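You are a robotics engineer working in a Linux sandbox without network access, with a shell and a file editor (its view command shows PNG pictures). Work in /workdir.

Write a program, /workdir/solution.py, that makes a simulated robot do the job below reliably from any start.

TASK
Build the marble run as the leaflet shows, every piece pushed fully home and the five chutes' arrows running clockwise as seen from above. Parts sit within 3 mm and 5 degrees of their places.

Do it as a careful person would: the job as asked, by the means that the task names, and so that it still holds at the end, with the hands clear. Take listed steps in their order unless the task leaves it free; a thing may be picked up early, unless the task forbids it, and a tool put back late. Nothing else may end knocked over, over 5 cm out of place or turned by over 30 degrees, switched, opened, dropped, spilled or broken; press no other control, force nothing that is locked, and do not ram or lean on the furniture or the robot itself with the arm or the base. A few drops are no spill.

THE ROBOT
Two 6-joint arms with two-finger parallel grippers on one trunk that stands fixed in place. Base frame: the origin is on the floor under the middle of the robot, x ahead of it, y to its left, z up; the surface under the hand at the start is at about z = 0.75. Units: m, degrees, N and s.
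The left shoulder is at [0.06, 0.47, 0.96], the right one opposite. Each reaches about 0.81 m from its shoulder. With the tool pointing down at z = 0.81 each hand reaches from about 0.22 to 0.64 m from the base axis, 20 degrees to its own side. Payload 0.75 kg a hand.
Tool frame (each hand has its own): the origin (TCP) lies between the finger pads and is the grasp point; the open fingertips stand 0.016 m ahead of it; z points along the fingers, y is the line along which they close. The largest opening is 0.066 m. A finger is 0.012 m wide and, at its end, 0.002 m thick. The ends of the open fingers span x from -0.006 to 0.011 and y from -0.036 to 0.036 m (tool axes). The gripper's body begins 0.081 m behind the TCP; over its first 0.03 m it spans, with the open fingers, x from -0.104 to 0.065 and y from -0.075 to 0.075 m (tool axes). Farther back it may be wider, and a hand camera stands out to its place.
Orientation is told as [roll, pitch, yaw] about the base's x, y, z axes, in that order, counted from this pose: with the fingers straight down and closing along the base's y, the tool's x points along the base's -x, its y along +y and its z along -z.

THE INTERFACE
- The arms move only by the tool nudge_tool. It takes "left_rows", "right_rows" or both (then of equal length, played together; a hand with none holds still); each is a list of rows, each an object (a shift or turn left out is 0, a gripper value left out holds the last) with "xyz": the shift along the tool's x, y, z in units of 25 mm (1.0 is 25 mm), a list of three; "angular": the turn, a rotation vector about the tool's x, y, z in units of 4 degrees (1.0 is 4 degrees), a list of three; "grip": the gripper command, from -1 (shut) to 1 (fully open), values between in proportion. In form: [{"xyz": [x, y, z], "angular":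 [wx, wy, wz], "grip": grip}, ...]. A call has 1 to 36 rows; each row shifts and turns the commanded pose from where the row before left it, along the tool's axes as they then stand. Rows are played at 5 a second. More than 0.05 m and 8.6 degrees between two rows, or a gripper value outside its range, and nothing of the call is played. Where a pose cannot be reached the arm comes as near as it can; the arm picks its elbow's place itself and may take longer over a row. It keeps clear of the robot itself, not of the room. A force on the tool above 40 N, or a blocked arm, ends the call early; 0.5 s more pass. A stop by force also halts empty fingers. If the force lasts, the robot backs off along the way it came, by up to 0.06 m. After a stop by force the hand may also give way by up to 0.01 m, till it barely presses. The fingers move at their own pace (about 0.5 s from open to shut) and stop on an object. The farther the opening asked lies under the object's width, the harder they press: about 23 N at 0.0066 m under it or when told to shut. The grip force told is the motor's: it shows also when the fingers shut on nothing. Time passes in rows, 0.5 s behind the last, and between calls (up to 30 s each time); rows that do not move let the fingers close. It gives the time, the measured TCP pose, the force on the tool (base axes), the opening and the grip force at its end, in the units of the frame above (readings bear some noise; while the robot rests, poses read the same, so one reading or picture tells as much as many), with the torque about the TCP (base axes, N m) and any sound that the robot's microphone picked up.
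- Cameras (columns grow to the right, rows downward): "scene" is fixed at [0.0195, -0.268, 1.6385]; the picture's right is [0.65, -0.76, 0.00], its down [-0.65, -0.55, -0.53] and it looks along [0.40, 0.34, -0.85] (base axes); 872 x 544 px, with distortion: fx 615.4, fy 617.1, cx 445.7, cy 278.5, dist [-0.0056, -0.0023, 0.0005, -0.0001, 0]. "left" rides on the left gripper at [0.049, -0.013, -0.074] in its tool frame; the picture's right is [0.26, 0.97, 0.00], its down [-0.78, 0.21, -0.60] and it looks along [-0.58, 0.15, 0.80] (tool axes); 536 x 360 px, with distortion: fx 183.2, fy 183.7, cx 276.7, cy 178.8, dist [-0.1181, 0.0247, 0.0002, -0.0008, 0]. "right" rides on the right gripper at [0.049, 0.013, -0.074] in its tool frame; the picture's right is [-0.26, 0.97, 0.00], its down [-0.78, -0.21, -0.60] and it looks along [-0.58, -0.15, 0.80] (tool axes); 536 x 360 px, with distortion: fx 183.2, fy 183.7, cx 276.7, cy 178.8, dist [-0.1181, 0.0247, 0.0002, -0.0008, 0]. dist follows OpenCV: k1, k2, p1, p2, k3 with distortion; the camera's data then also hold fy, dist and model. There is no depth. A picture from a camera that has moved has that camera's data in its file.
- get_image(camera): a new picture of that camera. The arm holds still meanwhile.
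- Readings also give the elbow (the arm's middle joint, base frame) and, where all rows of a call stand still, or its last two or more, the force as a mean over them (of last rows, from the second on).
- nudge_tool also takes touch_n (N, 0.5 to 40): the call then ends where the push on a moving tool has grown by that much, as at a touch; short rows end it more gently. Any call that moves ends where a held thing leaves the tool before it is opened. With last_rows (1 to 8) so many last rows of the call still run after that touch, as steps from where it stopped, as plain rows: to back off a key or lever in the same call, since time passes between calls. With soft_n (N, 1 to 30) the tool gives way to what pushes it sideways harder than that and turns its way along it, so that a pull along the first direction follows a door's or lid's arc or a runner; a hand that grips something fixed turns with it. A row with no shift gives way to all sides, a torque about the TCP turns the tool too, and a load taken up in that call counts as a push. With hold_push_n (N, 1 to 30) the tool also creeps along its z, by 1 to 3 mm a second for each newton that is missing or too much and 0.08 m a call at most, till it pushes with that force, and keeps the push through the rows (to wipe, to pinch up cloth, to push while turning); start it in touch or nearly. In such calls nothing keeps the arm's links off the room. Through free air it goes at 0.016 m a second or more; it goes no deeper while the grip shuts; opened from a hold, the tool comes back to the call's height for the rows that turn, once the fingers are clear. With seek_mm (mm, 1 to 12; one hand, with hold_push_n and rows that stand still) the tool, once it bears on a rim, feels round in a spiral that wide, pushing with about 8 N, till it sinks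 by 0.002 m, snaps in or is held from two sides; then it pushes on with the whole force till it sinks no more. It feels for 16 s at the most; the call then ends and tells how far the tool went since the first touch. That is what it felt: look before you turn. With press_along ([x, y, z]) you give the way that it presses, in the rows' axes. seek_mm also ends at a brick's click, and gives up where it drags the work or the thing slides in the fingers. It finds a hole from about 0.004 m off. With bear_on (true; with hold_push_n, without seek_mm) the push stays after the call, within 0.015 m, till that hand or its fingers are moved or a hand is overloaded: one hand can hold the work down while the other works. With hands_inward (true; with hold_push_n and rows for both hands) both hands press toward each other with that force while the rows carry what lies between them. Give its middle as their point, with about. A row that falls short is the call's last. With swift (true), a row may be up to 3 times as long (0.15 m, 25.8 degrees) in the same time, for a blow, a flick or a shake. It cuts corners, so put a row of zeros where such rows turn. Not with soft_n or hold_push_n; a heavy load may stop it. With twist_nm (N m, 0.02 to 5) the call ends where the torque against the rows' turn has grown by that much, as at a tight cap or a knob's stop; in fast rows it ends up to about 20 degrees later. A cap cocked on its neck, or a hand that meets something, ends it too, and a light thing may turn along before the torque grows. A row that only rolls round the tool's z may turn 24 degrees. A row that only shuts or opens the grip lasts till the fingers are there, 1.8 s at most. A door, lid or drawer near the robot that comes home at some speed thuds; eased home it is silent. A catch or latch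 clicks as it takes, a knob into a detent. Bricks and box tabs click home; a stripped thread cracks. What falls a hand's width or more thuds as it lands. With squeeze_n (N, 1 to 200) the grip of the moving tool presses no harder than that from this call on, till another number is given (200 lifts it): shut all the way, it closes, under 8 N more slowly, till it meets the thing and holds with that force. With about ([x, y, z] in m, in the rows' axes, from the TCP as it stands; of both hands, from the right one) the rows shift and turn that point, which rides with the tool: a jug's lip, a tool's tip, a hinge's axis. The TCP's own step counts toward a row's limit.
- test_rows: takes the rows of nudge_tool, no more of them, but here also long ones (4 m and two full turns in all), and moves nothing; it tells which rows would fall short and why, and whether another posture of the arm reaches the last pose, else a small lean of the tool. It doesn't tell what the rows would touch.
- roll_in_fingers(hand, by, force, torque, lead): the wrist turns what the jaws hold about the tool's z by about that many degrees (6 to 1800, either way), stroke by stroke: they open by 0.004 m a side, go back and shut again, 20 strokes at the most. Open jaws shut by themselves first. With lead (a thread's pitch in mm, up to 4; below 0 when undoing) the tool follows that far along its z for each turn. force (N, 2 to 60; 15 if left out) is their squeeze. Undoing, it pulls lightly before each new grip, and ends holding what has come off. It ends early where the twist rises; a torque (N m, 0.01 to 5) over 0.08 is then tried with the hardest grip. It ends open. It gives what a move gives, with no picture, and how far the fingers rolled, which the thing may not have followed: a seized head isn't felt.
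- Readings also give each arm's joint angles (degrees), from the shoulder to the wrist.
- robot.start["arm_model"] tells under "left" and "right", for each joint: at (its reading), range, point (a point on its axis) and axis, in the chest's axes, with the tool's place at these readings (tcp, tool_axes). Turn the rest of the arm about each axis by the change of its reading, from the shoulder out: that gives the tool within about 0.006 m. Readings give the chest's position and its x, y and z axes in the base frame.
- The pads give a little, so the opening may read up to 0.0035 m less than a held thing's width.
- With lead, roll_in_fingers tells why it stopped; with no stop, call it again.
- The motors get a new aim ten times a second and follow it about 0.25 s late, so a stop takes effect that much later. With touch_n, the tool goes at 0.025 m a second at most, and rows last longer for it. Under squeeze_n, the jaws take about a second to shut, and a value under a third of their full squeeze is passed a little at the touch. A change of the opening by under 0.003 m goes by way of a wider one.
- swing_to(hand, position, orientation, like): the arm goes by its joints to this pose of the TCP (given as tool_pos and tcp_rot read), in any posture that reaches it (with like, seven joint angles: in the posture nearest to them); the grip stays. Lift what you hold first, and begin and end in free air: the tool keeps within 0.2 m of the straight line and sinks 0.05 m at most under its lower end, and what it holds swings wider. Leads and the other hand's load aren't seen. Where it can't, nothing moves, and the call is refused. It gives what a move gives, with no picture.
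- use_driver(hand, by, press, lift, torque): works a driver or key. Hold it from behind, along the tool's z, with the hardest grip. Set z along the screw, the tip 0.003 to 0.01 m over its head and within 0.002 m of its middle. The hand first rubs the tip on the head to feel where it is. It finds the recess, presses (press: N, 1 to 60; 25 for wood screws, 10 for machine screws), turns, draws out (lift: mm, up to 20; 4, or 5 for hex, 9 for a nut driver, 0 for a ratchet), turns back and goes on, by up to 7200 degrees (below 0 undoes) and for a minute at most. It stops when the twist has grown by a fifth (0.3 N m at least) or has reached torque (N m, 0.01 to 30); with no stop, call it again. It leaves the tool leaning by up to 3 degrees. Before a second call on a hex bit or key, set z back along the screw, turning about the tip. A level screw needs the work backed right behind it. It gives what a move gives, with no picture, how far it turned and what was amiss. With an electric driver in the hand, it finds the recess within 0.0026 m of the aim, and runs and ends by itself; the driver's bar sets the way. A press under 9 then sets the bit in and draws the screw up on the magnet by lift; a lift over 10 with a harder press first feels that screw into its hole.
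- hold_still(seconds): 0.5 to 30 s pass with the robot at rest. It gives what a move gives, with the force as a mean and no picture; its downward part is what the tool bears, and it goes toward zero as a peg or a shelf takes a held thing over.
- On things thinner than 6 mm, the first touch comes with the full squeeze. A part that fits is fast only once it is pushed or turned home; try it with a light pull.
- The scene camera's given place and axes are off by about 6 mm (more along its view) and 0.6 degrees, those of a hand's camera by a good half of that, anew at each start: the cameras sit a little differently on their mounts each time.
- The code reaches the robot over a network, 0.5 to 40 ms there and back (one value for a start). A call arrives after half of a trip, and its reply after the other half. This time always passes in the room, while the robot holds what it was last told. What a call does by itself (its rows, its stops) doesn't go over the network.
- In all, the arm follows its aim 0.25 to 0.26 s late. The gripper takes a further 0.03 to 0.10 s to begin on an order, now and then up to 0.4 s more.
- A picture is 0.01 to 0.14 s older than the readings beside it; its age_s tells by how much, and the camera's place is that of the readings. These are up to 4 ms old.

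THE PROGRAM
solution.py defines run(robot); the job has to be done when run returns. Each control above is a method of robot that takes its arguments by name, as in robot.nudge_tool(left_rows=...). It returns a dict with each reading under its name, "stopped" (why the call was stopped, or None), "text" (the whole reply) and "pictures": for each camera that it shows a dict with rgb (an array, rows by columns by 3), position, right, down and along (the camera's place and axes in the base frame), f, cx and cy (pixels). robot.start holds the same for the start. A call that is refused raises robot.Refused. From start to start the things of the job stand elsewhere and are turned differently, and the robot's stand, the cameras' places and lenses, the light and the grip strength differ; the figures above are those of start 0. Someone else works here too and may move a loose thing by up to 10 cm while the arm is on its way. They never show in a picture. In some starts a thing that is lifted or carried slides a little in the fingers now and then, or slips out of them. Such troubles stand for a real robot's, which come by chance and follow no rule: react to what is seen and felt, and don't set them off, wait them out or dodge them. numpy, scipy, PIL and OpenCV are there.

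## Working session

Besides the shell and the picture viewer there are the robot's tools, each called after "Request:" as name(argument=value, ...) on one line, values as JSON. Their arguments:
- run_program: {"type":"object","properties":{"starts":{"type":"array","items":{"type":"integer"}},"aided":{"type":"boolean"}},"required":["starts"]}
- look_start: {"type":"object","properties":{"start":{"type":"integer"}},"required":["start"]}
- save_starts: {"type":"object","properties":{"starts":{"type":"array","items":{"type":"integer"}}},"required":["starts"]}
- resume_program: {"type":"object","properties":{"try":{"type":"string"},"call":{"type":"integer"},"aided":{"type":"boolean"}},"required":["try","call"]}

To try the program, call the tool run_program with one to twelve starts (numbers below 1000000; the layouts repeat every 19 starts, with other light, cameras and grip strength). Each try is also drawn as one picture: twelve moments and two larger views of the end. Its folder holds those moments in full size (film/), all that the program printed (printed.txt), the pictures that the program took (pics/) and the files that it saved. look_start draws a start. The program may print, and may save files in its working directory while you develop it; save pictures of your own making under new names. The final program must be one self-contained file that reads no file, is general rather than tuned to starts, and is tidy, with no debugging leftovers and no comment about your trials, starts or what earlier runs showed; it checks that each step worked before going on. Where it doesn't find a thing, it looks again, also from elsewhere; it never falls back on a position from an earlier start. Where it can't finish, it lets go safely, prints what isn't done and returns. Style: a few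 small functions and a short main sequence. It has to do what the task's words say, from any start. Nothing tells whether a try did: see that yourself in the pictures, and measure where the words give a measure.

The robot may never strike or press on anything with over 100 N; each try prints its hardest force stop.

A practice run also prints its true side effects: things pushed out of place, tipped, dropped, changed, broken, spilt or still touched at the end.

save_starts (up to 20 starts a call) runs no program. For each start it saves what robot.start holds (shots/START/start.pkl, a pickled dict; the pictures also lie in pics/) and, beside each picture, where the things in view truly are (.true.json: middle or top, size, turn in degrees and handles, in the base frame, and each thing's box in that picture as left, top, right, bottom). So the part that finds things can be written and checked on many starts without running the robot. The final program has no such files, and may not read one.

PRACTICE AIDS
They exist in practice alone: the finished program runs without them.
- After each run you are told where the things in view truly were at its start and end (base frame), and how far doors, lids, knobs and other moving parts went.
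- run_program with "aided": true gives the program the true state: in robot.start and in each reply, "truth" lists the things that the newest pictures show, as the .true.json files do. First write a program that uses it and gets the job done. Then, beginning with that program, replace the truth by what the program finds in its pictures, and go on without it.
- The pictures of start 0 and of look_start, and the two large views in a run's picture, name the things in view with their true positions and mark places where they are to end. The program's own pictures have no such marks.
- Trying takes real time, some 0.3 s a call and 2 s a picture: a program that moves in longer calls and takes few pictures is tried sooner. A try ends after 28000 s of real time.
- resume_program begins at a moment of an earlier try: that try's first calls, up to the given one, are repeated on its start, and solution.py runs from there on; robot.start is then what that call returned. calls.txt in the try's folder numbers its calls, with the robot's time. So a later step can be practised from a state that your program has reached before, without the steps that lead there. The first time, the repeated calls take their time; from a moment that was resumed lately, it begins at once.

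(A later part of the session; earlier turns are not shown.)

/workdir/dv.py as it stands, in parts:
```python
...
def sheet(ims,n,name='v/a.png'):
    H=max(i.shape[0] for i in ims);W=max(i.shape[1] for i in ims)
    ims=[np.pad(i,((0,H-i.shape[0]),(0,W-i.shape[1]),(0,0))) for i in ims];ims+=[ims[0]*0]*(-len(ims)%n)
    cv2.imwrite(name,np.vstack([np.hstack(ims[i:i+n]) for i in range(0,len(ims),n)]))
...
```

```bash
cd /workdir && cat src/p8_plan.py
```

```text
# ------------------------------------------------------------------ planning

PAD_MIDDLE, FINGER_GAP, HOVER, HIGH_HOVER = 3.5 * MM, 6.5 * MM, 32 * MM, 60 * MM
TILTS = np.array([0, 10, 20, 28, 35, 41, 47, 53, 62, 75, 90, 105, 120, 130, 136, 141]) * DEG
TILTS = np.r_[-TILTS[:0:-1], TILTS]
AZIMUTHS = np.arange(24) * 15 * DEG
REGRASP_COST = 4.0

# An arm takes a piece with a grip and an opening, and brings it to a goal; `tool` is the tool's pose there.
Move = namedtuple("Move", "arm piece grip opening goal tool final")


@functools.cache
def grips(shape):
    """Tool poses in a piece's frame, by hold, tilt and azimuth."""
    turns = np.array([[frame(tool_axes(azimuth, tilt)) for azimuth in AZIMUTHS] for tilt in TILTS])
    return np.array([shifted(turns @ frame(origin=(-PAD_MIDDLE, 0, -ahead)), (x, 0, z))
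                     for x, z, _, ahead in shape.holds])


def opening_for(shape):
    return min(2 * (shape.holds[0, 2] + FINGER_GAP), WIDE)


def shortfall(value, least, enough):
    """A cost that grows from 0 to 1 as a value sinks to its least, and is endless below that."""
    return np.where(value < least - 1e-6, np.inf, ((enough - value) / (enough - least)).clip(0))


def crowding(poses, opening, heights):
    """The cost of how near the open hand comes to things."""
    costs = 2 * shortfall(heights.clearance(apply_each(poses, finger_points(opening))), 2 * MM, 4 * MM)
    free = np.isfinite(costs)
    costs[free] += 3 * shortfall(heights.clearance(apply_each(poses[free], HAND_POINTS)), 4 * MM, 16 * MM)
    return costs


@functools.cache
def own_crowding(shape, up):
    """For each grip, the cost of the piece itself being in the way of a hand from above."""
    upright = rotation(unit(np.cross(up, Z) + 1e-6 * X) * angle_between(np.array(up), Z))
    body = Body(shape, frame(upright, (0.45, 0, 1.2)))
    poses = body.pose @ grips(shape)
    costs, downward = np.full(poses.shape[:3], np.inf), poses[..., 2, 2] < 0.1
    costs[downward] = crowding(poses[downward], opening_for(shape), Heights([body])) / 4
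    unusual = (((shape.holds - shape.holds[0])[:, [1, 3]] / (12 * MM, 5 * MM)) ** 2).sum(1)
    return costs + unusual[:, None, None]


def grip_costs(arm, body, heights, bad_poses):
    """How awkward each grip on a piece is for an arm; endless where it can't be had."""
    poses = body.pose @ grips(body.shape)
    costs = own_crowding(body.shape, tuple(body.pose[2, :3].round(1))) + 1 + poses[..., 2, 2]
    left = np.isfinite(costs)
    leeway = np.minimum(arm.leeway(poses[left]), arm.leeway(shifted(poses[left], HIGH_HOVER * Z)))
    costs[left] += 4 * shortfall(leeway, 0, 20 * DEG) ** 2
    left = np.isfinite(costs)
    costs[left] += crowding(poses[left], opening_for(body.shape), heights)
    costs[left] += 3 * shortfall(heights.clearance(arm.forearm(arm.joints_for(poses[left]))), 8 * MM, 20 * MM)
    for bad in bad_poses:
        costs[left] += 3 * np.exp(-(((poses[left] - bad) * [1.5, 1.5, 1.5, 25]) ** 2).sum((1, 2)))
    return costs


@functools.cache
def sight_costs(arm, shape):
    """For each grip, how poorly the hand's camera would see the spigots and their sockets."""
    view = View(arm.robot.start["pictures"][arm.name], arm.mount, Body(finger_shape(2 * shape.holds[0, 2]), np.eye(4)))
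    pieces = np.linalg.inv(grips(shape)).reshape(-1, 4, 4)
    costs = ((abs(TILTS[:, None] + 33 * DEG) - 60 * DEG) / (22 * DEG)) ** 2 + 6 * (TILTS[:, None] < 0)
    for post, height in itertools.product(shape.posts, (-8, 26)):
        points = apply_each(pieces, post + (16 * circle(8) + height * Z) * MM)
        unseen = 1 - np.array([view.shows(ring, []).mean() for ring in points])
        costs = costs + (4 if height < 0 else 2) * unseen.reshape(grips(shape).shape[:3]) ** 2
    return costs


def stopovers(piece, scene, heights):
    """Poses on free parts of the board in which a piece can be put down to be gripped anew."""
    shape, random, found = piece.shape, np.random.default_rng(0), []
    rolls = [0] if piece.axis[2] > 0.7 else [0, *shape.rests[abs(np.sin(shape.rests)) > 0.5]]
    for roll in rolls * 3000:
        axes = rotation(random.uniform(-np.pi, np.pi) * Z) @ rotation(roll * X)
        spot = np.r_[random.uniform((-0.17, -0.32), (0.08, 0.32)), -(shape.skin @ axes[2]).min()]
        body, skin = piece.at(scene.board.pose @ frame(axes, spot)), apply(frame(axes, spot), shape.skin)
        on_board = (abs(skin[skin[:, 2] < 3 * MM, :2] - (-0.045, 0)) < (0.14, 0.335)).all()
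        if on_board and heights.around(body.skin)[3].max() < BOARD_TOP + 2 * MM:
            found.append(body)
            if len(found) == 120 * len(rolls):
                break
    return found


def approaches(piece):
    """The poses in which a piece can be taken, with their costs.

    A lying tube can also be taken askew, since the closing fingers square it.
    """
    yield piece, 0
    if piece.kind == "tube" and abs(piece.axis[2]) < 0.3:
        for skew in np.array([-20, 20, -35, 35]) * DEG:
            yield piece.at(twist(np.r_[0, 0, 0, skew * Z], piece.centre) @ piece.pose), 12 * abs(skew)


def cost_table(arms, bodies, heights, bad_poses):
    """The costs of all grips, by body, arm, hold, tilt and azimuth."""
    return np.array([[grip_costs(arm, body, heights, bad_poses) for arm in arms] for body in bodies])


def any_spin(shape, costs):
    """A round piece may be set down with whichever azimuth is cheapest."""
    return costs.min(-1, keepdims=True) + 0 * AZIMUTHS if shape.round else costs


def ways_onward(arms, scene, pieces, picking, ends, seated):
    """The places to set a piece down, and the table of what it costs to get it to an end by way of each.

    Stopovers are added only while no direct way is cheap enough.
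    """
    shape, goals = ends[0].shape, list(ends)
    heights = scene.heights(without=pieces[0] if len(pieces) == 1 else None)
    seeing = seated * np.array([sight_costs(arm, shape) for arm in arms])
    onward = ending = cost_table(arms, ends, heights, scene.bad_poses) + seeing
    for regrasps in range(3):
        cheapest = (picking + any_spin(shape, onward.min(0))).min()
        if cheapest < (regrasps + 1.2) * REGRASP_COST + picking.min() + ending.min():
            break
        if not regrasps:
            goals += stopovers(min(pieces, key=lambda piece: piece.axis[2]), scene, heights)
            lying = [1 - goal.axis[2] for goal in goals]
            between = (cost_table(arms, goals, heights, scene.bad_poses).T + lying).T[len(ends):]
        rest = (between + any_spin(shape, onward.min(0))).min((1, 2, 3, 4), keepdims=True)
        onward = np.vstack([ending, between + rest + REGRASP_COST])
    return goals, onward


def plan_move(arms, scene, pieces, ends, seated=True):
    """The first move of the cheapest way to bring one of the pieces to one of the ends; None if there is none."""
    starts = [(piece, taken, cost_table(arms, [taken], scene.heights(without=piece), scene.bad_poses) + cost)
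              for piece in pieces for taken, cost in approaches(piece)]
    if not ends or all(np.isinf(costs.min()) for *_, costs in starts):
        return None
    shape, picking = ends[0].shape, np.vstack([costs for *_, costs in starts])
    goals, onward = ways_onward(arms, scene, pieces, picking, ends, seated)
    totals = picking + any_spin(shape, onward.min(0))
    if np.isinf(totals.min()):
        return None
    start, arm, hold, tilt, azimuth = np.unravel_index(totals.argmin(), totals.shape)
    (piece, taken, _), ring = starts[start], grips(shape)[hold, tilt]
    goal = any_spin(shape, onward)[:, arm, hold, tilt, azimuth].argmin()
    tool = goals[goal].pose @ ring[onward[goal, arm, hold, tilt].argmin() if shape.round else azimuth]
    note("plan", piece.kind, arms[arm].name, "cost %.1f" % totals.min(), "pick %.1f" % picking[start, arm, hold, tilt, azimuth], "hold", hold, "tilt %.0f" % (TILTS[tilt] / DEG) + "s" * (taken is not piece), "az", azimuth * 15, "from", (piece.centre / MM).round(), "up %.1f" % piece.axis[2], *(["SEAT"] if goal == 0 and seated else ["to", (goals[goal].centre / MM).round(), "up %.1f" % goals[goal].axis[2]]))
    grip, opening = inverse(piece.pose) @ taken.pose @ ring[azimuth], opening_for(shape) if taken is piece else 60 * MM
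    return Move(arms[arm], piece, grip, opening, tool @ inverse(ring[azimuth]), tool, seated and goal == 0)


def best_grip(arms, body, heights):
    """The cost of the best grip on a body, with its arm, its approach and its index."""
    tables = [(grip_costs(arm, taken, heights, []) + cost, arm, taken)
              for arm in arms for taken, cost in approaches(body)]
    costs, arm, taken = min(tables, key=lambda table: table[0].min())
    return costs.min(), arm, taken, costs.argmin()


def blockers(arms, scene, body):
    """The loose pieces that stand in the way of a good grip on a body."""
    cost, arm, taken, index = best_grip(arms, body, Heights(scene.fixtures + scene.tower))
    if best_grip(arms, body, scene.heights(without=body))[0] <= cost + 2:
        return []
    return [piece for piece in nearby(scene.loose, body.centre, 0.3)
            if piece is not body and grip_costs(arm, taken, Heights([piece]), []).flat[index] > cost + 1]


def plan_clearing(arms, scene, piece, body):
    """A move that takes a piece well away from a body and from the tower; None if there is none."""
    spots = [spot for spot in stopovers(piece, scene, scene.heights())
             if not nearby([body], spot.centre, 0.25) and not nearby([scene.plate], spot.centre, 0.16)]
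    return plan_move(arms, scene, [piece], spots, seated=False)


def possible_moves(arms, scene):
    """Moves toward the next seat, or None where one can't be made.

    Pieces that the growing tower would hem in come first.
    """
    seat, unbuilt = scene.open_seats[0], Heights(scene.open_seats)
    finished = Heights(scene.fixtures + scene.tower + scene.open_seats)
    pieces = [piece for piece in scene.loose if piece.kind == seat.kind]
    plights = {piece: np.inf if unbuilt.around(piece.skin)[0].max() > BOARD_TOP else best_grip(arms, piece, finished)[0]
               for piece in scene.loose}
    for piece in sorted(plights, key=plights.get, reverse=True):
        if plights[piece] > (4 if piece in pieces else 20):
            yield from (plan_clearing(arms, scene, other, piece) for other in blockers(arms, scene, piece))
            if piece in pieces:
                yield plan_move(arms, scene, [piece], [seat])
            else:
                yield plan_clearing(arms, scene, piece, seat)
    if pieces:
        yield plan_move(arms, scene, pieces, [seat])
        for body in pieces + [seat]:
            yield from (plan_clearing(arms, scene, other, body) for other in blockers(arms, scene, body))


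def next_move(arms, scene):
    for move in filter(None, possible_moves(arms, scene)):
        return move
    raise Setback(f"there is no {scene.open_seats[0].kind} piece within sight and reach")


def ladder(arm, q):
    """Postures that lift the tool straight up, as far as the arm can."""
    rungs = [q]
    for height in (20, 40, 65, 90, 130, 170, 210, 250, 290):
        pose = shifted(arm.tool_at(q), height * MM * Z)
        if arm.leeway(pose) < -4 * DEG or abs(arm.joints_for(pose) - rungs[-1]).max() > 35 * DEG:
            break
        rungs.append(arm.joints_for(pose))
    return rungs


def path_clearance(arm, waypoints, heights):
    """How near the arm and what it holds come to things on the way through the postures.

    A way on which a drooping load would touch something counts as half free at best.
    """
    postures = np.vstack([np.linspace(a, b, arm.strides(a, b, 0.015, 6 * DEG) + 1)
                          for a, b in itertools.pairwise(waypoints)])
    poses = np.array([arm.tool_at(q) for q in postures])
    hand = np.vstack([HAND_POINTS, finger_points(round(arm.opening, 3) if arm.load else 0.05)])
    free = heights.clearance(np.hstack([apply_each(poses, hand), arm.forearm(postures)])).min()
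    if not arm.load:
        return free
    load = apply_each(poses, arm.load.skin[::3])
    droop = 0.3 * np.linalg.norm(load[..., :2] - poses[:, None, :2, 3], axis=2, keepdims=True)
    return min(free, heights.clearance(load).min(), 10 * MM + heights.clearance(load - droop * Z).min() / 2)


def plan_route(arm, goal, heights):
    """Postures that lead up, across and down to the goal posture, clear of all things."""
    routes = []
    ups, downs = ladder(arm, arm.q), ladder(arm, goal)
    for i, j in itertools.product(range(len(ups)), range(len(downs))):
        middle, lift = (ups[i] + downs[j]) / 2, np.eye(6)[1] * DEG
        for detour, via in ((0, []), (3.5, [middle - 8 * lift]), (7.5, [middle - 22 * lift]), (12.5, [REST])):
            routes.append((i + j + detour, ups[:i], [ups[i], *via, downs[j]], downs[:j][::-1]))
    best, best_cost = None, np.inf
    for length, up, across, down in sorted(routes, key=lambda route: route[0]):
        if length >= best_cost:
            break
        cost = length + 16 * shortfall(path_clearance(arm, across, heights), 4 * MM, 20 * MM)
        if cost < best_cost:
            best, best_cost = up + across + down, cost
    if best is None:
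        raise Setback("no free way")
    return best[1:]
```

```bash
cd /workdir && rm -rf src_024 && cp -r src src_024 && cp solution.py final_024.py && python -c "import solution"
```

```text
(no output)
```

Request:
run_program(starts=[311,312,313,314,315,316,317,318,319,320,321,322])

```text
start 311: the program ran to its end; ended at 827 s after 463 calls; force stops 0; side effects: none; picture: runs/024_start311/film.png
truly, at the start (base frame, m): finish dish middle [0.387, -0.021, 0.778], turned -87.0 degrees; blue chute middle [0.58, 0.235, 0.778], turned -88.0 degrees; red chute middle [0.432, -0.201, 0.778], turned 4.0 degrees; yellow chute middle [0.45, 0.235, 0.778], turned 88.0 degrees; purple chute middle [0.515, 0.24, 0.778], turned -92.0 degrees; orange chute middle [0.351, 0.128, 0.778], turned -91.0 degrees; column tube middle [0.575, -0.163, 0.778], turned -96.0 degrees; column tube middle [0.56, -0.226, 0.778], turned -40.0 degrees; column tube middle [0.557, -0.303, 0.778], turned 96.0 degrees; column tube middle [0.498, 0.105, 0.778], turned 179.0 degrees; column tube middle [0.31, -0.261, 0.772], turned 28.0 degrees; column tube middle [0.503, -0.278, 0.778], turned -116.0 degrees; column tube middle [0.391, -0.15, 0.778], turned -179.0 degrees; column tube middle [0.301, -0.192, 0.772], turned 71.0 degrees; column tube middle [0.575, 0.115, 0.778], turned -90.0 degrees; column tube middle [0.276, -0.01, 0.765], turned -85.0 degrees
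truly, at the end (base frame, m): finish dish middle [0.497, 0.001, 0.786], turned -45.0 degrees; blue chute middle [0.467, -0.02, 0.822], turned 90.0 degrees; red chute middle [0.517, -0.07, 0.857], turned 179.0 degrees; yellow chute middle [0.566, -0.02, 0.893], turned -90.0 degrees; purple chute middle [0.517, 0.03, 0.929], turned 0.0 degrees; orange chute middle [0.467, -0.019, 0.965], turned 90.0 degrees; column tube middle [0.467, 0.03, 0.857], turned -94.0 degrees; column tube middle [0.567, -0.07, 0.786], turned 14.0 degrees; column tube middle [0.467, -0.07, 0.786], turned 77.0 degrees; column tube middle [0.567, 0.03, 0.786], turned -148.0 degrees; column tube middle [0.467, -0.069, 0.893], turned -14.0 degrees; column tube middle [0.567, 0.03, 0.857], turned -150.0 degrees; column tube middle [0.467, 0.03, 0.893], turned 151.0 degrees; column tube middle [0.567, -0.071, 0.822], turned 6.0 degrees; column tube middle [0.567, 0.03, 0.822], turned -124.0 degrees; column tube middle [0.467, -0.069, 0.929], turned 119.0 degrees
Trying again: the tube piece isn't where it was.
The marble run is built.

start 312: the program ran to its end; ended at 794 s after 453 calls; force stops 0; side effects: none; picture: runs/024_start312/film.png
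truly, at the start (base frame, m): finish dish middle [0.387, -0.021, 0.778], turned -87.0 degrees; blue chute middle [0.58, 0.235, 0.778], turned -88.0 degrees; red chute middle [0.375, -0.205, 0.778], turned 93.0 degrees; yellow chute middle [0.45, 0.235, 0.778], turned 88.0 degrees; purple chute middle [0.515, 0.24, 0.778], turned -92.0 degrees; orange chute middle [0.34, 0.274, 0.775], turned 27.0 degrees; column tube middle [0.58, -0.15, 0.778], turned -90.0 degrees; column tube middle [0.539, -0.208, 0.778], turned -23.0 degrees; column tube middle [0.566, -0.319, 0.778], turned 41.0 degrees; column tube middle [0.301, -0.157, 0.772], turned 82.0 degrees; column tube middle [0.458, -0.135, 0.778], turned -1.0 degrees; column tube middle [0.503, -0.265, 0.778], turned -72.0 degrees; column tube middle [0.3, -0.305, 0.772], turned -46.0 degrees; column tube middle [0.448, -0.213, 0.778], turned -90.0 degrees; column tube middle [0.66, 0.098, 0.765], turned -93.0 degrees; column tube middle [0.305, -0.098, 0.772], turned 1.0 degrees
truly, at the end (base frame, m): finish dish middle [0.498, 0.002, 0.786], turned -45.0 degrees; blue chute middle [0.469, -0.019, 0.822], turned 90.0 degrees; red chute middle [0.518, -0.07, 0.857], turned 180.0 degrees; yellow chute middle [0.568, -0.02, 0.893], turned -90.0 degrees; purple chute middle [0.518, 0.03, 0.929], turned -1.0 degrees; orange chute middle [0.468, -0.019, 0.965], turned 90.0 degrees; column tube middle [0.468, -0.069, 0.893], turned -115.0 degrees; column tube middle [0.569, -0.07, 0.822], turned -78.0 degrees; column tube middle [0.469, -0.07, 0.786], turned 95.0 degrees; column tube middle [0.568, 0.031, 0.822], turned 106.0 degrees; column tube middle [0.468, 0.03, 0.893], turned -68.0 degrees; column tube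 middle [0.568, 0.03, 0.857], turned -98.0 degrees; column tube middle [0.569, -0.07, 0.786], turned -115.0 degrees; column tube middle [0.469, 0.03, 0.857], turned -166.0 degrees; column tube middle [0.469, -0.069, 0.929], turned -109.0 degrees; column tube middle [0.569, 0.03, 0.786], turned -5.0 degrees
The marble run is built.

start 313: the program ran to its end; ended at 753 s after 447 calls; force stops 0; side effects: none; picture: runs/024_start313/film.png
truly, at the start (base frame, m): finish dish middle [0.361, 0.081, 0.778], turned -71.0 degrees; blue chute middle [0.654, 0.254, 0.772], turned 95.0 degrees; red chute middle [0.38, -0.309, 0.778], turned -89.0 degrees; yellow chute middle [0.413, 0.321, 0.775], turned 111.0 degrees; purple chute middle [0.506, 0.162, 0.778], turned -49.0 degrees; orange chute middle [0.321, 0.32, 0.772], turned -101.0 degrees; column tube middle [0.566, -0.162, 0.778], turned 60.0 degrees; column tube middle [0.58, -0.213, 0.778], turned -90.0 degrees; column tube middle [0.526, -0.313, 0.778], turned 51.0 degrees; column tube middle [0.411, -0.112, 0.778], turned 168.0 degrees; column tube middle [0.448, -0.166, 0.778], turned -179.0 degrees; column tube middle [0.271, -0.233, 0.766], turned -86.0 degrees; column tube middle [0.309, -0.132, 0.772], turned -2.0 degrees; column tube middle [0.506, -0.208, 0.778], turned -104.0 degrees; column tube middle [0.665, 0.09, 0.772], turned -172.0 degrees; column tube middle [0.39, -0.031, 0.778], turned -166.0 degrees
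truly, at the end (base frame, m): finish dish middle [0.496, 0.002, 0.786], turned -45.0 degrees; blue chute middle [0.466, -0.02, 0.822], turned 90.0 degrees; red chute middle [0.516, -0.069, 0.857], turned -180.0 degrees; yellow chute middle [0.566, -0.019, 0.893], turned -90.0 degrees; purple chute middle [0.516, 0.03, 0.929], turned 0.0 degrees; orange chute middle [0.466, -0.019, 0.965], turned 90.0 degrees; column tube middle [0.466, 0.03, 0.857], turned 50.0 degrees; column tube middle [0.566, -0.069, 0.822], turned -97.0 degrees; column tube middle [0.467, -0.07, 0.786], turned 27.0 degrees; column tube middle [0.566, 0.03, 0.857], turned 121.0 degrees; column tube middle [0.567, -0.07, 0.786], turned -119.0 degrees; column tube middle [0.466, -0.069, 0.929], turned 104.0 degrees; column tube middle [0.566, 0.03, 0.822], turned 16.0 degrees; column tube middle [0.466, 0.03, 0.893], turned -149.0 degrees; column tube middle [0.466, -0.069, 0.893], turned -163.0 degrees; column tube middle [0.567, 0.031, 0.786], turned -124.0 degrees
Trying again: the tube piece isn't where it was.
The marble run is built.

start 314: the program ran to its end; ended at 736 s after 444 calls; force stops 0; side effects: none; picture: runs/024_start314/film.png
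truly, at the start (base frame, m): finish dish middle [0.349, 0.091, 0.778], turned 162.0 degrees; blue chute middle [0.58, 0.385, 0.778], turned -88.0 degrees; red chute middle [0.375, -0.055, 0.778], turned 93.0 degrees; yellow chute middle [0.45, 0.385, 0.778], turned 88.0 degrees; purple chute middle [0.5, 0.393, 0.778], turned -90.0 degrees; orange chute middle [0.342, 0.351, 0.775], turned -27.0 degrees; column tube middle [0.58, 0.0, 0.778], turned -90.0 degrees; column tube middle [0.547, -0.049, 0.778], turned -93.0 degrees; column tube middle [0.58, -0.126, 0.778], turned -90.0 degrees; column tube middle [0.388, 0.168, 0.778], turned -24.0 degrees; column tube middle [0.458, -0.141, 0.778], turned -141.0 degrees; column tube middle [0.523, 0.013, 0.778], turned 168.0 degrees; column tube middle [0.315, -0.075, 0.772], turned -33.0 degrees; column tube middle [0.427, -0.081, 0.778], turned 99.0 degrees; column tube middle [0.663, 0.373, 0.772], turned 166.0 degrees; column tube middle [0.34, 0.251, 0.778], turned -171.0 degrees
truly, at the end (base frame, m): finish dish middle [0.498, 0.151, 0.786], turned -45.0 degrees; blue chute middle [0.469, 0.131, 0.822], turned 90.0 degrees; red chute middle [0.519, 0.081, 0.857], turned 180.0 degrees; yellow chute middle [0.569, 0.13, 0.893], turned -90.0 degrees; purple chute middle [0.519, 0.181, 0.929], turned 0.0 degrees; orange chute middle [0.469, 0.131, 0.965], turned 90.0 degrees; column tube middle [0.469, 0.081, 0.929], turned -104.0 degrees; column tube middle [0.568, 0.18, 0.857], turned -29.0 degrees; column tube middle [0.469, 0.181, 0.893], turned 45.0 degrees; column tube middle [0.569, 0.081, 0.786], turned 72.0 degrees; column tube middle [0.47, 0.181, 0.857], turned -86.0 degrees; column tube middle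 [0.469, 0.081, 0.893], turned 154.0 degrees; column tube middle [0.469, 0.08, 0.786], turned 25.0 degrees; column tube middle [0.569, 0.081, 0.822], turned 117.0 degrees; column tube middle [0.568, 0.18, 0.822], turned 180.0 degrees; column tube middle [0.569, 0.18, 0.786], turned 171.0 degrees
Trying again: the tube piece isn't where it was.
The marble run is built.

start 315: the program ran to its end; ended at 743 s after 420 calls; force stops 0; side effects: none; picture: runs/024_start315/film.png
truly, at the start (base frame, m): finish dish middle [0.284, 0.011, 0.776], turned 65.0 degrees; blue chute middle [0.53, 0.285, 0.778], turned -88.0 degrees; red chute middle [0.325, -0.155, 0.778], turned 93.0 degrees; yellow chute middle [0.4, 0.285, 0.778], turned 88.0 degrees; purple chute middle [0.471, 0.241, 0.778], turned 92.0 degrees; orange chute middle [0.256, 0.251, 0.772], turned -95.0 degrees; column tube middle [0.53, -0.1, 0.778], turned -90.0 degrees; column tube middle [0.522, -0.176, 0.778], turned -121.0 degrees; column tube middle [0.53, -0.226, 0.778], turned -90.0 degrees; column tube middle [0.464, -0.1, 0.778], turned -90.0 degrees; column tube middle [0.264, -0.228, 0.774], turned 177.0 degrees; column tube middle [0.475, -0.253, 0.778], turned -7.0 degrees; column tube middle [0.398, -0.1, 0.778], turned -90.0 degrees; column tube middle [0.398, -0.163, 0.778], turned -90.0 degrees; column tube middle [0.559, 0.151, 0.778], turned 56.0 degrees; column tube middle [0.342, 0.366, 0.777], turned 67.0 degrees
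truly, at the end (base frame, m): finish dish middle [0.447, 0.053, 0.786], turned -44.0 degrees; blue chute middle [0.418, 0.031, 0.822], turned 90.0 degrees; red chute middle [0.467, -0.018, 0.857], turned -180.0 degrees; yellow chute middle [0.518, 0.032, 0.893], turned -90.0 degrees; purple chute middle [0.468, 0.081, 0.929], turned 0.0 degrees; orange chute middle [0.418, 0.032, 0.965], turned 90.0 degrees; column tube middle [0.418, -0.018, 0.929], turned -165.0 degrees; column tube middle [0.418, 0.081, 0.857], turned -162.0 degrees; column tube middle [0.418, 0.081, 0.893], turned -126.0 degrees; column tube middle [0.418, -0.018, 0.893], turned 163.0 degrees; column tube middle [0.518, -0.018, 0.786], turned 63.0 degrees; column tube middle [0.518, -0.018, 0.822], turned -87.0 degrees; column tube middle [0.518, 0.082, 0.822], turned -41.0 degrees; column tube middle [0.518, 0.082, 0.857], turned -166.0 degrees; column tube middle [0.418, -0.019, 0.786], turned 64.0 degrees; column tube middle [0.518, 0.082, 0.786], turned -76.0 degrees
The marble run is built.

start 316: the program ran to its end; ended at 746 s after 430 calls; force stops 0; side effects: none; picture: runs/024_start316/film.png
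truly, at the start (base frame, m): finish dish middle [0.313, 0.292, 0.772], turned -89.0 degrees; blue chute middle [0.62, 0.349, 0.775], turned 121.0 degrees; red chute middle [0.406, -0.196, 0.778], turned 32.0 degrees; yellow chute middle [0.45, 0.335, 0.778], turned 88.0 degrees; purple chute middle [0.515, 0.34, 0.778], turned -92.0 degrees; orange chute middle [0.38, 0.335, 0.778], turned -87.0 degrees; column tube middle [0.536, -0.035, 0.778], turned 67.0 degrees; column tube middle [0.58, -0.113, 0.778], turned -90.0 degrees; column tube middle [0.594, -0.213, 0.778], turned -153.0 degrees; column tube middle [0.532, 0.195, 0.778], turned -59.0 degrees; column tube middle [0.514, -0.113, 0.778], turned -90.0 degrees; column tube middle [0.524, -0.182, 0.778], turned 13.0 degrees; column tube middle [0.272, 0.021, 0.766], turned -90.0 degrees; column tube middle [0.375, -0.067, 0.778], turned -161.0 degrees; column tube middle [0.649, 0.246, 0.772], turned -82.0 degrees; column tube middle [0.34, 0.185, 0.778], turned -97.0 degrees
truly, at the end (base frame, m): finish dish middle [0.496, 0.104, 0.786], turned -45.0 degrees; blue chute middle [0.468, 0.083, 0.822], turned 89.0 degrees; red chute middle [0.517, 0.033, 0.857], turned 180.0 degrees; yellow chute middle [0.567, 0.082, 0.893], turned -90.0 degrees; purple chute middle [0.518, 0.132, 0.929], turned -1.0 degrees; orange chute middle [0.468, 0.083, 0.965], turned 90.0 degrees; column tube middle [0.467, 0.034, 0.893], turned 51.0 degrees; column tube middle [0.468, 0.132, 0.893], turned -104.0 degrees; column tube middle [0.567, 0.032, 0.822], turned -178.0 degrees; column tube middle [0.467, 0.033, 0.786], turned -18.0 degrees; column tube middle [0.468, 0.132, 0.857], turned -124.0 degrees; column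 tube middle [0.568, 0.133, 0.857], turned -110.0 degrees; column tube middle [0.467, 0.033, 0.929], turned 44.0 degrees; column tube middle [0.567, 0.032, 0.786], turned -115.0 degrees; marble funnel middle [0.468, 0.033, 1.001], turned -59.0 degrees; spire middle [0.468, 0.133, 1.001], turned -131.0 degrees
The marble run is built.

start 317: the program ran to its end; ended at 822 s after 462 calls; force stops 0; side effects: none; picture: runs/024_start317/film.png
truly, at the start (base frame, m): finish dish middle [0.341, -0.036, 0.778], turned 118.0 degrees; blue chute middle [0.58, 0.235, 0.778], turned -88.0 degrees; red chute middle [0.375, -0.205, 0.778], turned 93.0 degrees; yellow chute middle [0.45, 0.235, 0.778], turned 88.0 degrees; purple chute middle [0.515, 0.24, 0.778], turned -92.0 degrees; orange chute middle [0.38, 0.235, 0.778], turned -87.0 degrees; column tube middle [0.527, -0.286, 0.778], turned 94.0 degrees; column tube middle [0.574, -0.15, 0.778], turned 99.0 degrees; column tube middle [0.58, -0.276, 0.778], turned -90.0 degrees; column tube middle [0.482, -0.158, 0.778], turned 1.0 degrees; column tube middle [0.481, -0.224, 0.778], turned 96.0 degrees; column tube middle [0.437, -0.273, 0.778], turned 97.0 degrees; column tube middle [0.302, -0.146, 0.772], turned -179.0 degrees; column tube middle [0.363, -0.304, 0.778], turned 71.0 degrees; column tube middle [0.663, 0.102, 0.772], turned 140.0 degrees; column tube middle [0.299, 0.237, 0.772], turned 121.0 degrees
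truly, at the end (base frame, m): finish dish middle [0.498, 0.001, 0.786], turned -44.0 degrees; blue chute middle [0.468, -0.02, 0.822], turned 90.0 degrees; red chute middle [0.518, -0.07, 0.857], turned -180.0 degrees; yellow chute middle [0.568, -0.02, 0.893], turned -90.0 degrees; purple chute middle [0.518, 0.029, 0.929], turned 1.0 degrees; orange chute middle [0.468, -0.021, 0.965], turned 90.0 degrees; column tube middle [0.469, -0.07, 0.786], turned -8.0 degrees; column tube middle [0.468, -0.071, 0.893], turned 75.0 degrees; column tube middle [0.569, 0.029, 0.857], turned -115.0 degrees; column tube middle [0.568, -0.07, 0.822], turned -76.0 degrees; column tube middle [0.569, -0.07, 0.786], turned 1.0 degrees; column tube middle [0.569, 0.029, 0.822], turned 34.0 degrees; column tube middle [0.468, 0.029, 0.857], turned 98.0 degrees; column tube middle [0.468, 0.029, 0.893], turned -14.0 degrees; column tube middle [0.468, -0.071, 0.929], turned 135.0 degrees; column tube middle [0.569, 0.03, 0.786], turned 176.0 degrees
Trying again: the tube piece isn't where it was.
The marble run is built.

start 318: the program ran to its end; ended at 875 s after 476 calls; force stops 0; side effects: none; picture: runs/024_start318/film.png
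truly, at the start (base frame, m): finish dish middle [0.296, 0.059, 0.778], turned 145.0 degrees; blue chute middle [0.593, 0.257, 0.769], turned -110.0 degrees; red chute middle [0.325, -0.155, 0.778], turned 93.0 degrees; yellow chute middle [0.374, 0.28, 0.778], turned -120.0 degrees; purple chute middle [0.465, 0.29, 0.778], turned -92.0 degrees; orange chute middle [0.234, 0.374, 0.766], turned 85.0 degrees; column tube middle [0.53, -0.1, 0.778], turned -90.0 degrees; column tube middle [0.53, -0.163, 0.778], turned -90.0 degrees; column tube middle [0.516, -0.259, 0.778], turned -123.0 degrees; column tube middle [0.26, -0.201, 0.772], turned -108.0 degrees; column tube middle [0.394, -0.12, 0.778], turned -12.0 degrees; column tube middle [0.411, -0.258, 0.778], turned 116.0 degrees; column tube middle [0.244, -0.112, 0.772], turned 10.0 degrees; column tube middle [0.355, -0.257, 0.778], turned -153.0 degrees; column tube middle [0.525, 0.165, 0.778], turned -90.0 degrees; column tube middle [0.458, 0.182, 0.778], turned -178.0 degrees
truly, at the end (base frame, m): finish dish middle [0.448, 0.051, 0.786], turned -45.0 degrees; blue chute middle [0.419, 0.03, 0.822], turned 90.0 degrees; red chute middle [0.469, -0.02, 0.857], turned -180.0 degrees; yellow chute middle [0.519, 0.031, 0.893], turned -89.0 degrees; purple chute middle [0.468, 0.081, 0.929], turned 0.0 degrees; orange chute middle [0.418, 0.03, 0.965], turned 90.0 degrees; column tube middle [0.418, -0.02, 0.929], turned -131.0 degrees; column tube middle [0.418, 0.08, 0.893], turned -134.0 degrees; column tube middle [0.42, -0.02, 0.786], turned 162.0 degrees; column tube middle [0.419, -0.02, 0.893], turned 141.0 degrees; column tube middle [0.52, -0.019, 0.786], turned -116.0 degrees; column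 tube middle [0.418, 0.08, 0.857], turned 34.0 degrees; column tube middle [0.518, 0.081, 0.857], turned 98.0 degrees; column tube middle [0.52, -0.019, 0.822], turned 97.0 degrees; column tube middle [0.519, 0.081, 0.822], turned -69.0 degrees; column tube middle [0.519, 0.081, 0.786], turned 49.0 degrees
The marble run is built.

start 319: the program ran to its end; ended at 755 s after 454 calls; force stops 0; side effects: none; picture: runs/024_start319/film.png
truly, at the start (base frame, m): finish dish middle [0.387, -0.071, 0.778], turned -87.0 degrees; blue chute middle [0.58, 0.185, 0.778], turned -88.0 degrees; red chute middle [0.358, -0.36, 0.778], turned -85.0 degrees; yellow chute middle [0.45, 0.185, 0.778], turned 88.0 degrees; purple chute middle [0.515, 0.19, 0.778], turned -92.0 degrees; orange chute middle [0.35, 0.254, 0.775], turned -63.0 degrees; column tube middle [0.58, -0.2, 0.778], turned -90.0 degrees; column tube middle [0.58, -0.263, 0.778], turned -90.0 degrees; column tube middle [0.58, -0.326, 0.778], turned -90.0 degrees; column tube middle [0.514, -0.2, 0.778], turned -90.0 degrees; column tube middle [0.514, -0.263, 0.778], turned -90.0 degrees; column tube middle [0.295, -0.229, 0.772], turned -142.0 degrees; column tube middle [0.31, -0.014, 0.772], turned 62.0 degrees; column tube middle [0.51, -0.326, 0.778], turned -20.0 degrees; column tube middle [0.604, 0.067, 0.778], turned 163.0 degrees; column tube middle [0.454, -0.197, 0.778], turned 33.0 degrees
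truly, at the end (base frame, m): finish dish middle [0.496, -0.047, 0.786], turned -45.0 degrees; blue chute middle [0.467, -0.069, 0.822], turned 91.0 degrees; red chute middle [0.517, -0.119, 0.857], turned -180.0 degrees; yellow chute middle [0.567, -0.069, 0.893], turned -90.0 degrees; purple chute middle [0.516, -0.019, 0.929], turned 1.0 degrees; orange chute middle [0.467, -0.07, 0.965], turned 91.0 degrees; column tube middle [0.567, -0.118, 0.822], turned -101.0 degrees; column tube middle [0.467, -0.119, 0.893], turned -93.0 degrees; column tube middle [0.466, -0.019, 0.893], turned 175.0 degrees; column tube middle [0.467, -0.118, 0.786], turned 107.0 degrees; column tube middle [0.567, -0.018, 0.786], turned 2.0 degrees; column tube middle [0.467, -0.119, 0.929], turned -179.0 degrees; column tube middle [0.567, -0.118, 0.786], turned -60.0 degrees; marble funnel middle [0.467, -0.12, 1.001], turned 135.0 degrees; spire middle [0.466, -0.02, 1.001], turned -56.0 degrees; kitchen scale tare button middle [0.584, -0.575, 0.769], slid to -0.0 (shut 0.0, open 0.002)
truly, parts that move: kitchen scale tare button slides from 0 (shut) to 2 (open) mm: -0 at the start, -0 to -0 on the way, -0 at the end
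Trying again: the tube piece isn't where it was.
The marble run is built.

start 320: the program ran to its end; ended at 708 s after 410 calls; force stops 0; side effects: none; picture: runs/024_start320/film.png
truly, at the start (base frame, m): finish dish middle [0.383, 0.032, 0.778], turned 101.0 degrees; blue chute middle [0.58, 0.285, 0.778], turned -88.0 degrees; red chute middle [0.321, -0.202, 0.775], turned -71.0 degrees; yellow chute middle [0.45, 0.285, 0.778], turned 88.0 degrees; purple chute middle [0.515, 0.29, 0.778], turned -92.0 degrees; orange chute middle [0.388, 0.3, 0.778], turned 100.0 degrees; column tube middle [0.549, -0.101, 0.778], turned 103.0 degrees; column tube middle [0.58, -0.163, 0.778], turned -90.0 degrees; column tube middle [0.58, -0.226, 0.778], turned -90.0 degrees; column tube middle [0.317, 0.144, 0.772], turned -43.0 degrees; column tube middle [0.503, -0.15, 0.778], turned -1.0 degrees; column tube middle [0.514, -0.226, 0.778], turned -90.0 degrees; column tube middle [0.416, -0.234, 0.778], turned -101.0 degrees; column tube middle [0.448, -0.163, 0.778], turned -90.0 degrees; column tube middle [0.654, 0.142, 0.772], turned 66.0 degrees; column tube middle [0.299, -0.002, 0.772], turned 177.0 degrees
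truly, at the end (base frame, m): finish dish middle [0.497, 0.051, 0.786], turned -45.0 degrees; blue chute middle [0.467, 0.03, 0.822], turned 89.0 degrees; red chute middle [0.516, -0.021, 0.857], turned 179.0 degrees; yellow chute middle [0.567, 0.028, 0.893], turned -90.0 degrees; purple chute middle [0.517, 0.079, 0.929], turned -1.0 degrees; orange chute middle [0.466, 0.031, 0.965], turned 89.0 degrees; column tube middle [0.466, -0.02, 0.929], turned 42.0 degrees; column tube middle [0.467, 0.08, 0.893], turned -88.0 degrees; column tube middle [0.467, -0.02, 0.786], turned -38.0 degrees; column tube middle [0.568, 0.079, 0.786], turned -93.0 degrees; column tube middle [0.466, -0.02, 0.893], turned -32.0 degrees; column tube middle [0.467, 0.08, 0.857], turned -29.0 degrees; column tube middle [0.567, -0.022, 0.822], turned -28.0 degrees; column tube middle [0.567, -0.022, 0.786], turned -50.0 degrees; column tube middle [0.568, 0.079, 0.857], turned 108.0 degrees; column tube middle [0.568, 0.078, 0.822], turned -126.0 degrees
The marble run is built.

start 321: the program ran to its end; ended at 962 s after 554 calls; force stops 0; side effects: none; picture: runs/024_start321/film.png
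truly, at the start (base frame, m): finish dish middle [0.361, -0.014, 0.778], turned 61.0 degrees; blue chute middle [0.58, 0.235, 0.778], turned -88.0 degrees; red chute middle [0.375, -0.205, 0.778], turned 93.0 degrees; yellow chute middle [0.45, 0.235, 0.778], turned 88.0 degrees; purple chute middle [0.515, 0.24, 0.778], turned -92.0 degrees; orange chute middle [0.346, 0.272, 0.775], turned -6.0 degrees; column tube middle [0.58, -0.15, 0.778], turned -90.0 degrees; column tube middle [0.58, -0.213, 0.778], turned -90.0 degrees; column tube middle [0.58, -0.276, 0.778], turned -90.0 degrees; column tube middle [0.313, -0.173, 0.772], turned -136.0 degrees; column tube middle [0.299, -0.243, 0.772], turned 109.0 degrees; column tube middle [0.529, -0.221, 0.778], turned 132.0 degrees; column tube middle [0.448, -0.15, 0.778], turned -90.0 degrees; column tube middle [0.506, -0.297, 0.778], turned 147.0 degrees; column tube middle [0.661, 0.218, 0.772], turned 62.0 degrees; column tube middle [0.459, 0.124, 0.778], turned 144.0 degrees
truly, at the end (base frame, m): finish dish middle [0.497, 0.0, 0.786], turned -45.0 degrees; blue chute middle [0.467, -0.021, 0.822], turned 90.0 degrees; red chute middle [0.517, -0.071, 0.857], turned 179.0 degrees; yellow chute middle [0.567, -0.022, 0.893], turned -90.0 degrees; purple chute middle [0.517, 0.028, 0.929], turned 0.0 degrees; orange chute middle [0.467, -0.021, 0.965], turned 89.0 degrees; column tube middle [0.467, -0.071, 0.929], turned -126.0 degrees; column tube middle [0.567, -0.072, 0.822], turned -136.0 degrees; column tube middle [0.567, -0.072, 0.786], turned -126.0 degrees; column tube middle [0.466, -0.071, 0.893], turned 106.0 degrees; column tube middle [0.467, 0.029, 0.857], turned 17.0 degrees;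 column tube middle [0.467, -0.071, 0.786], turned -13.0 degrees; column tube middle [0.568, 0.028, 0.822], turned -172.0 degrees; column tube middle [0.467, 0.028, 0.893], turned 45.0 degrees; column tube middle [0.568, 0.028, 0.786], turned -144.0 degrees; marble funnel middle [0.466, -0.071, 1.001], turned 12.0 degrees
Trying again: the blue piece has shifted in the fingers.
The marble run is built.

start 322: the program ran to its end; ended at 755 s after 428 calls; force stops 0; side effects: none; picture: runs/024_start322/film.png
truly, at the start (base frame, m): finish dish middle [0.353, -0.036, 0.776], turned 18.0 degrees; blue chute middle [0.58, 0.176, 0.778], turned 93.0 degrees; red chute middle [0.345, -0.272, 0.775], turned 154.0 degrees; yellow chute middle [0.45, 0.235, 0.778], turned 88.0 degrees; purple chute middle [0.516, 0.27, 0.778], turned -91.0 degrees; orange chute middle [0.328, 0.264, 0.775], turned -76.0 degrees; column tube middle [0.58, -0.15, 0.778], turned -90.0 degrees; column tube middle [0.58, -0.213, 0.778], turned -90.0 degrees; column tube middle [0.58, -0.276, 0.778], turned -90.0 degrees; column tube middle [0.377, -0.113, 0.778], turned -98.0 degrees; column tube middle [0.508, -0.184, 0.778], turned 1.0 degrees; column tube middle [0.514, -0.276, 0.778], turned -90.0 degrees; column tube middle [0.304, 0.098, 0.772], turned -103.0 degrees; column tube middle [0.271, -0.134, 0.765], turned 94.0 degrees; column tube middle [0.66, 0.274, 0.772], turned -114.0 degrees; column tube middle [0.52, 0.096, 0.778], turned 53.0 degrees
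truly, at the end (base frame, m): finish dish middle [0.496, 0.002, 0.786], turned -45.0 degrees; blue chute middle [0.466, -0.019, 0.822], turned 90.0 degrees; red chute middle [0.516, -0.069, 0.857], turned 180.0 degrees; yellow chute middle [0.566, -0.02, 0.893], turned -90.0 degrees; purple chute middle [0.516, 0.031, 0.929], turned -1.0 degrees; orange chute middle [0.466, -0.018, 0.965], turned 90.0 degrees; column tube middle [0.466, -0.069, 0.893], turned -168.0 degrees; column tube middle [0.566, -0.07, 0.822], turned -103.0 degrees; column tube middle [0.566, -0.07, 0.786], turned -114.0 degrees; column tube middle [0.466, 0.031, 0.893], turned -74.0 degrees; column tube middle [0.466, 0.031, 0.857], turned -25.0 degrees; column tube middle [0.467, -0.069, 0.786], turned -163.0 degrees; column tube middle [0.567, 0.031, 0.786], turned 156.0 degrees; column tube middle [0.466, -0.068, 0.929], turned 180.0 degrees; column tube middle [0.567, 0.031, 0.822], turned -124.0 degrees; column tube middle [0.567, 0.031, 0.857], turned 88.0 degrees
The marble run is built.
```

```bash
cd /workdir; ls runs/024_start321 runs/024_start321/film; python -c "
import cv2,glob
for f in sorted(glob.glob('runs/024_start321/film/*'))[-3:]+['runs/024_start321/film.png']: print(f,cv2.imread(f).shape)"; ls runs/024_start321/pics | tail -4
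```

```text
runs/024_start321:
calls.txt
film
film.png
pics
printed.txt
solution.py

runs/024_start321/film:
00_0s.png
01_33s.png
02_79s.png
03_115s.png
04_161s.png
05_204s.png
06_295s.png
07_375s.png
08_534s.png
09_667s.png
10_875s.png
11_962s.png
runs/024_start321/film/09_667s.png (400, 640, 3)
runs/024_start321/film/10_875s.png (400, 640, 3)
runs/024_start321/film/11_962s.png (400, 640, 3)
runs/024_start321/film.png (1000, 1280, 3)
594_right.json
594_right.png
603_right.json
603_right.png
```

View /workdir/runs/024_start321/film.png

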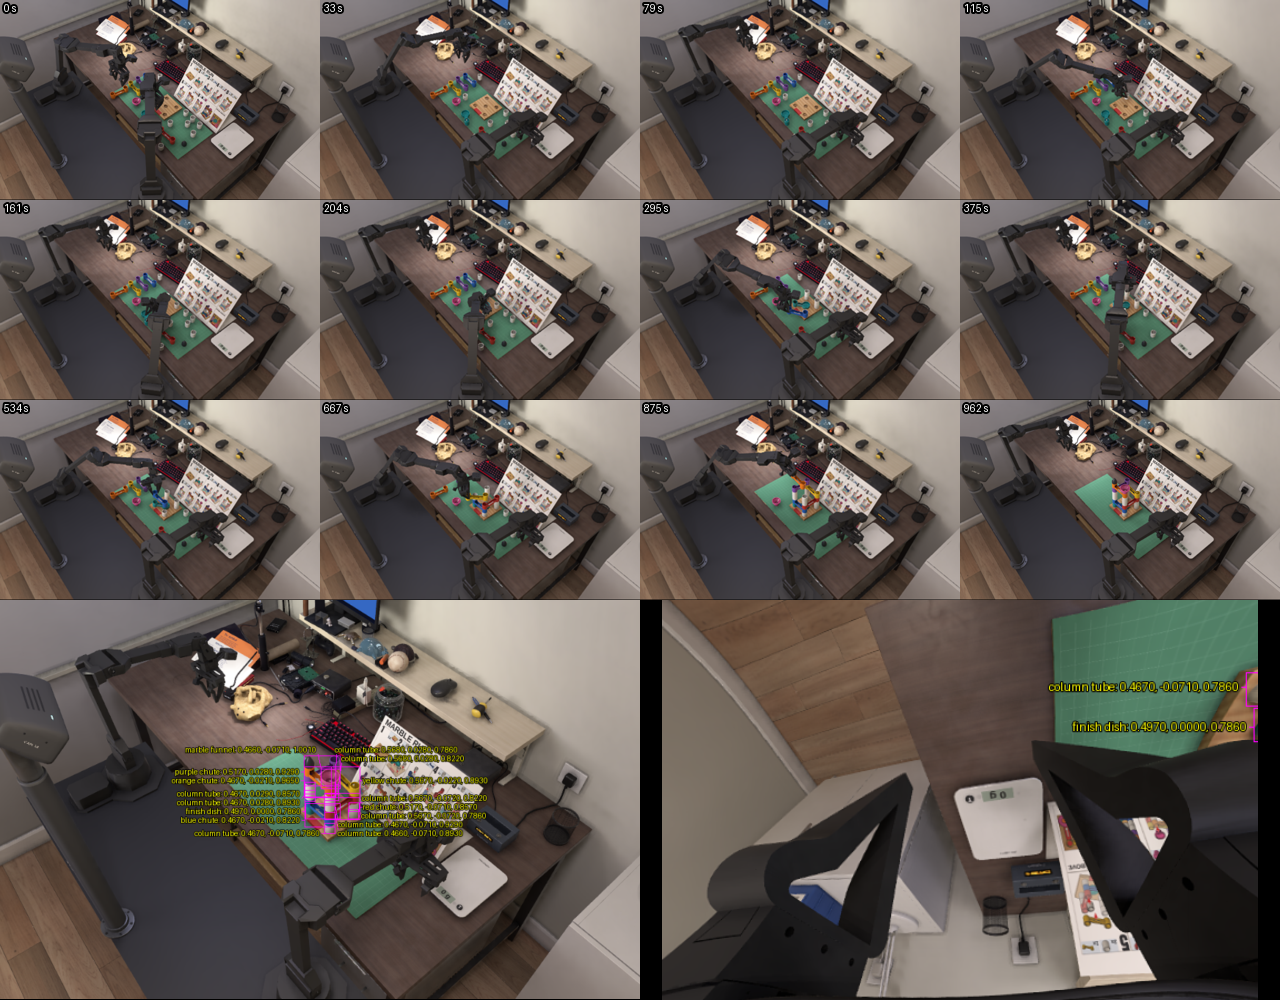

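```bash
cd /workdir && cat > ends.py <<'EOF'
import cv2,glob,sys,numpy as np
from dv import sheet
ims=[]
for r in sorted(glob.glob('runs/'+sys.argv[1])):
    im=cv2.imread(sorted(glob.glob(r+'/film/*'))[-1]);a=cv2.resize(im[100:270,260:400],None,fx=1.9,fy=1.9,interpolation=cv2.INTER_CUBIC)
    p=sorted(glob.glob(r+'/pics/*.png'),key=lambda f:int(f.split('/')[-1].split('_')[0]))[-1]
    b=cv2.imread(p)[20:20+a.shape[0],130:410]
    c=np.hstack([a,b]);c=(255*(c/255.)**.75).astype(np.uint8);cv2.putText(c,r.split('start')[1],(3,18),0,.6,(0,255,255),2);ims.append(c)
sheet(ims,3)
EOF
python ends.py '024*'
```

```text
(no output)
```

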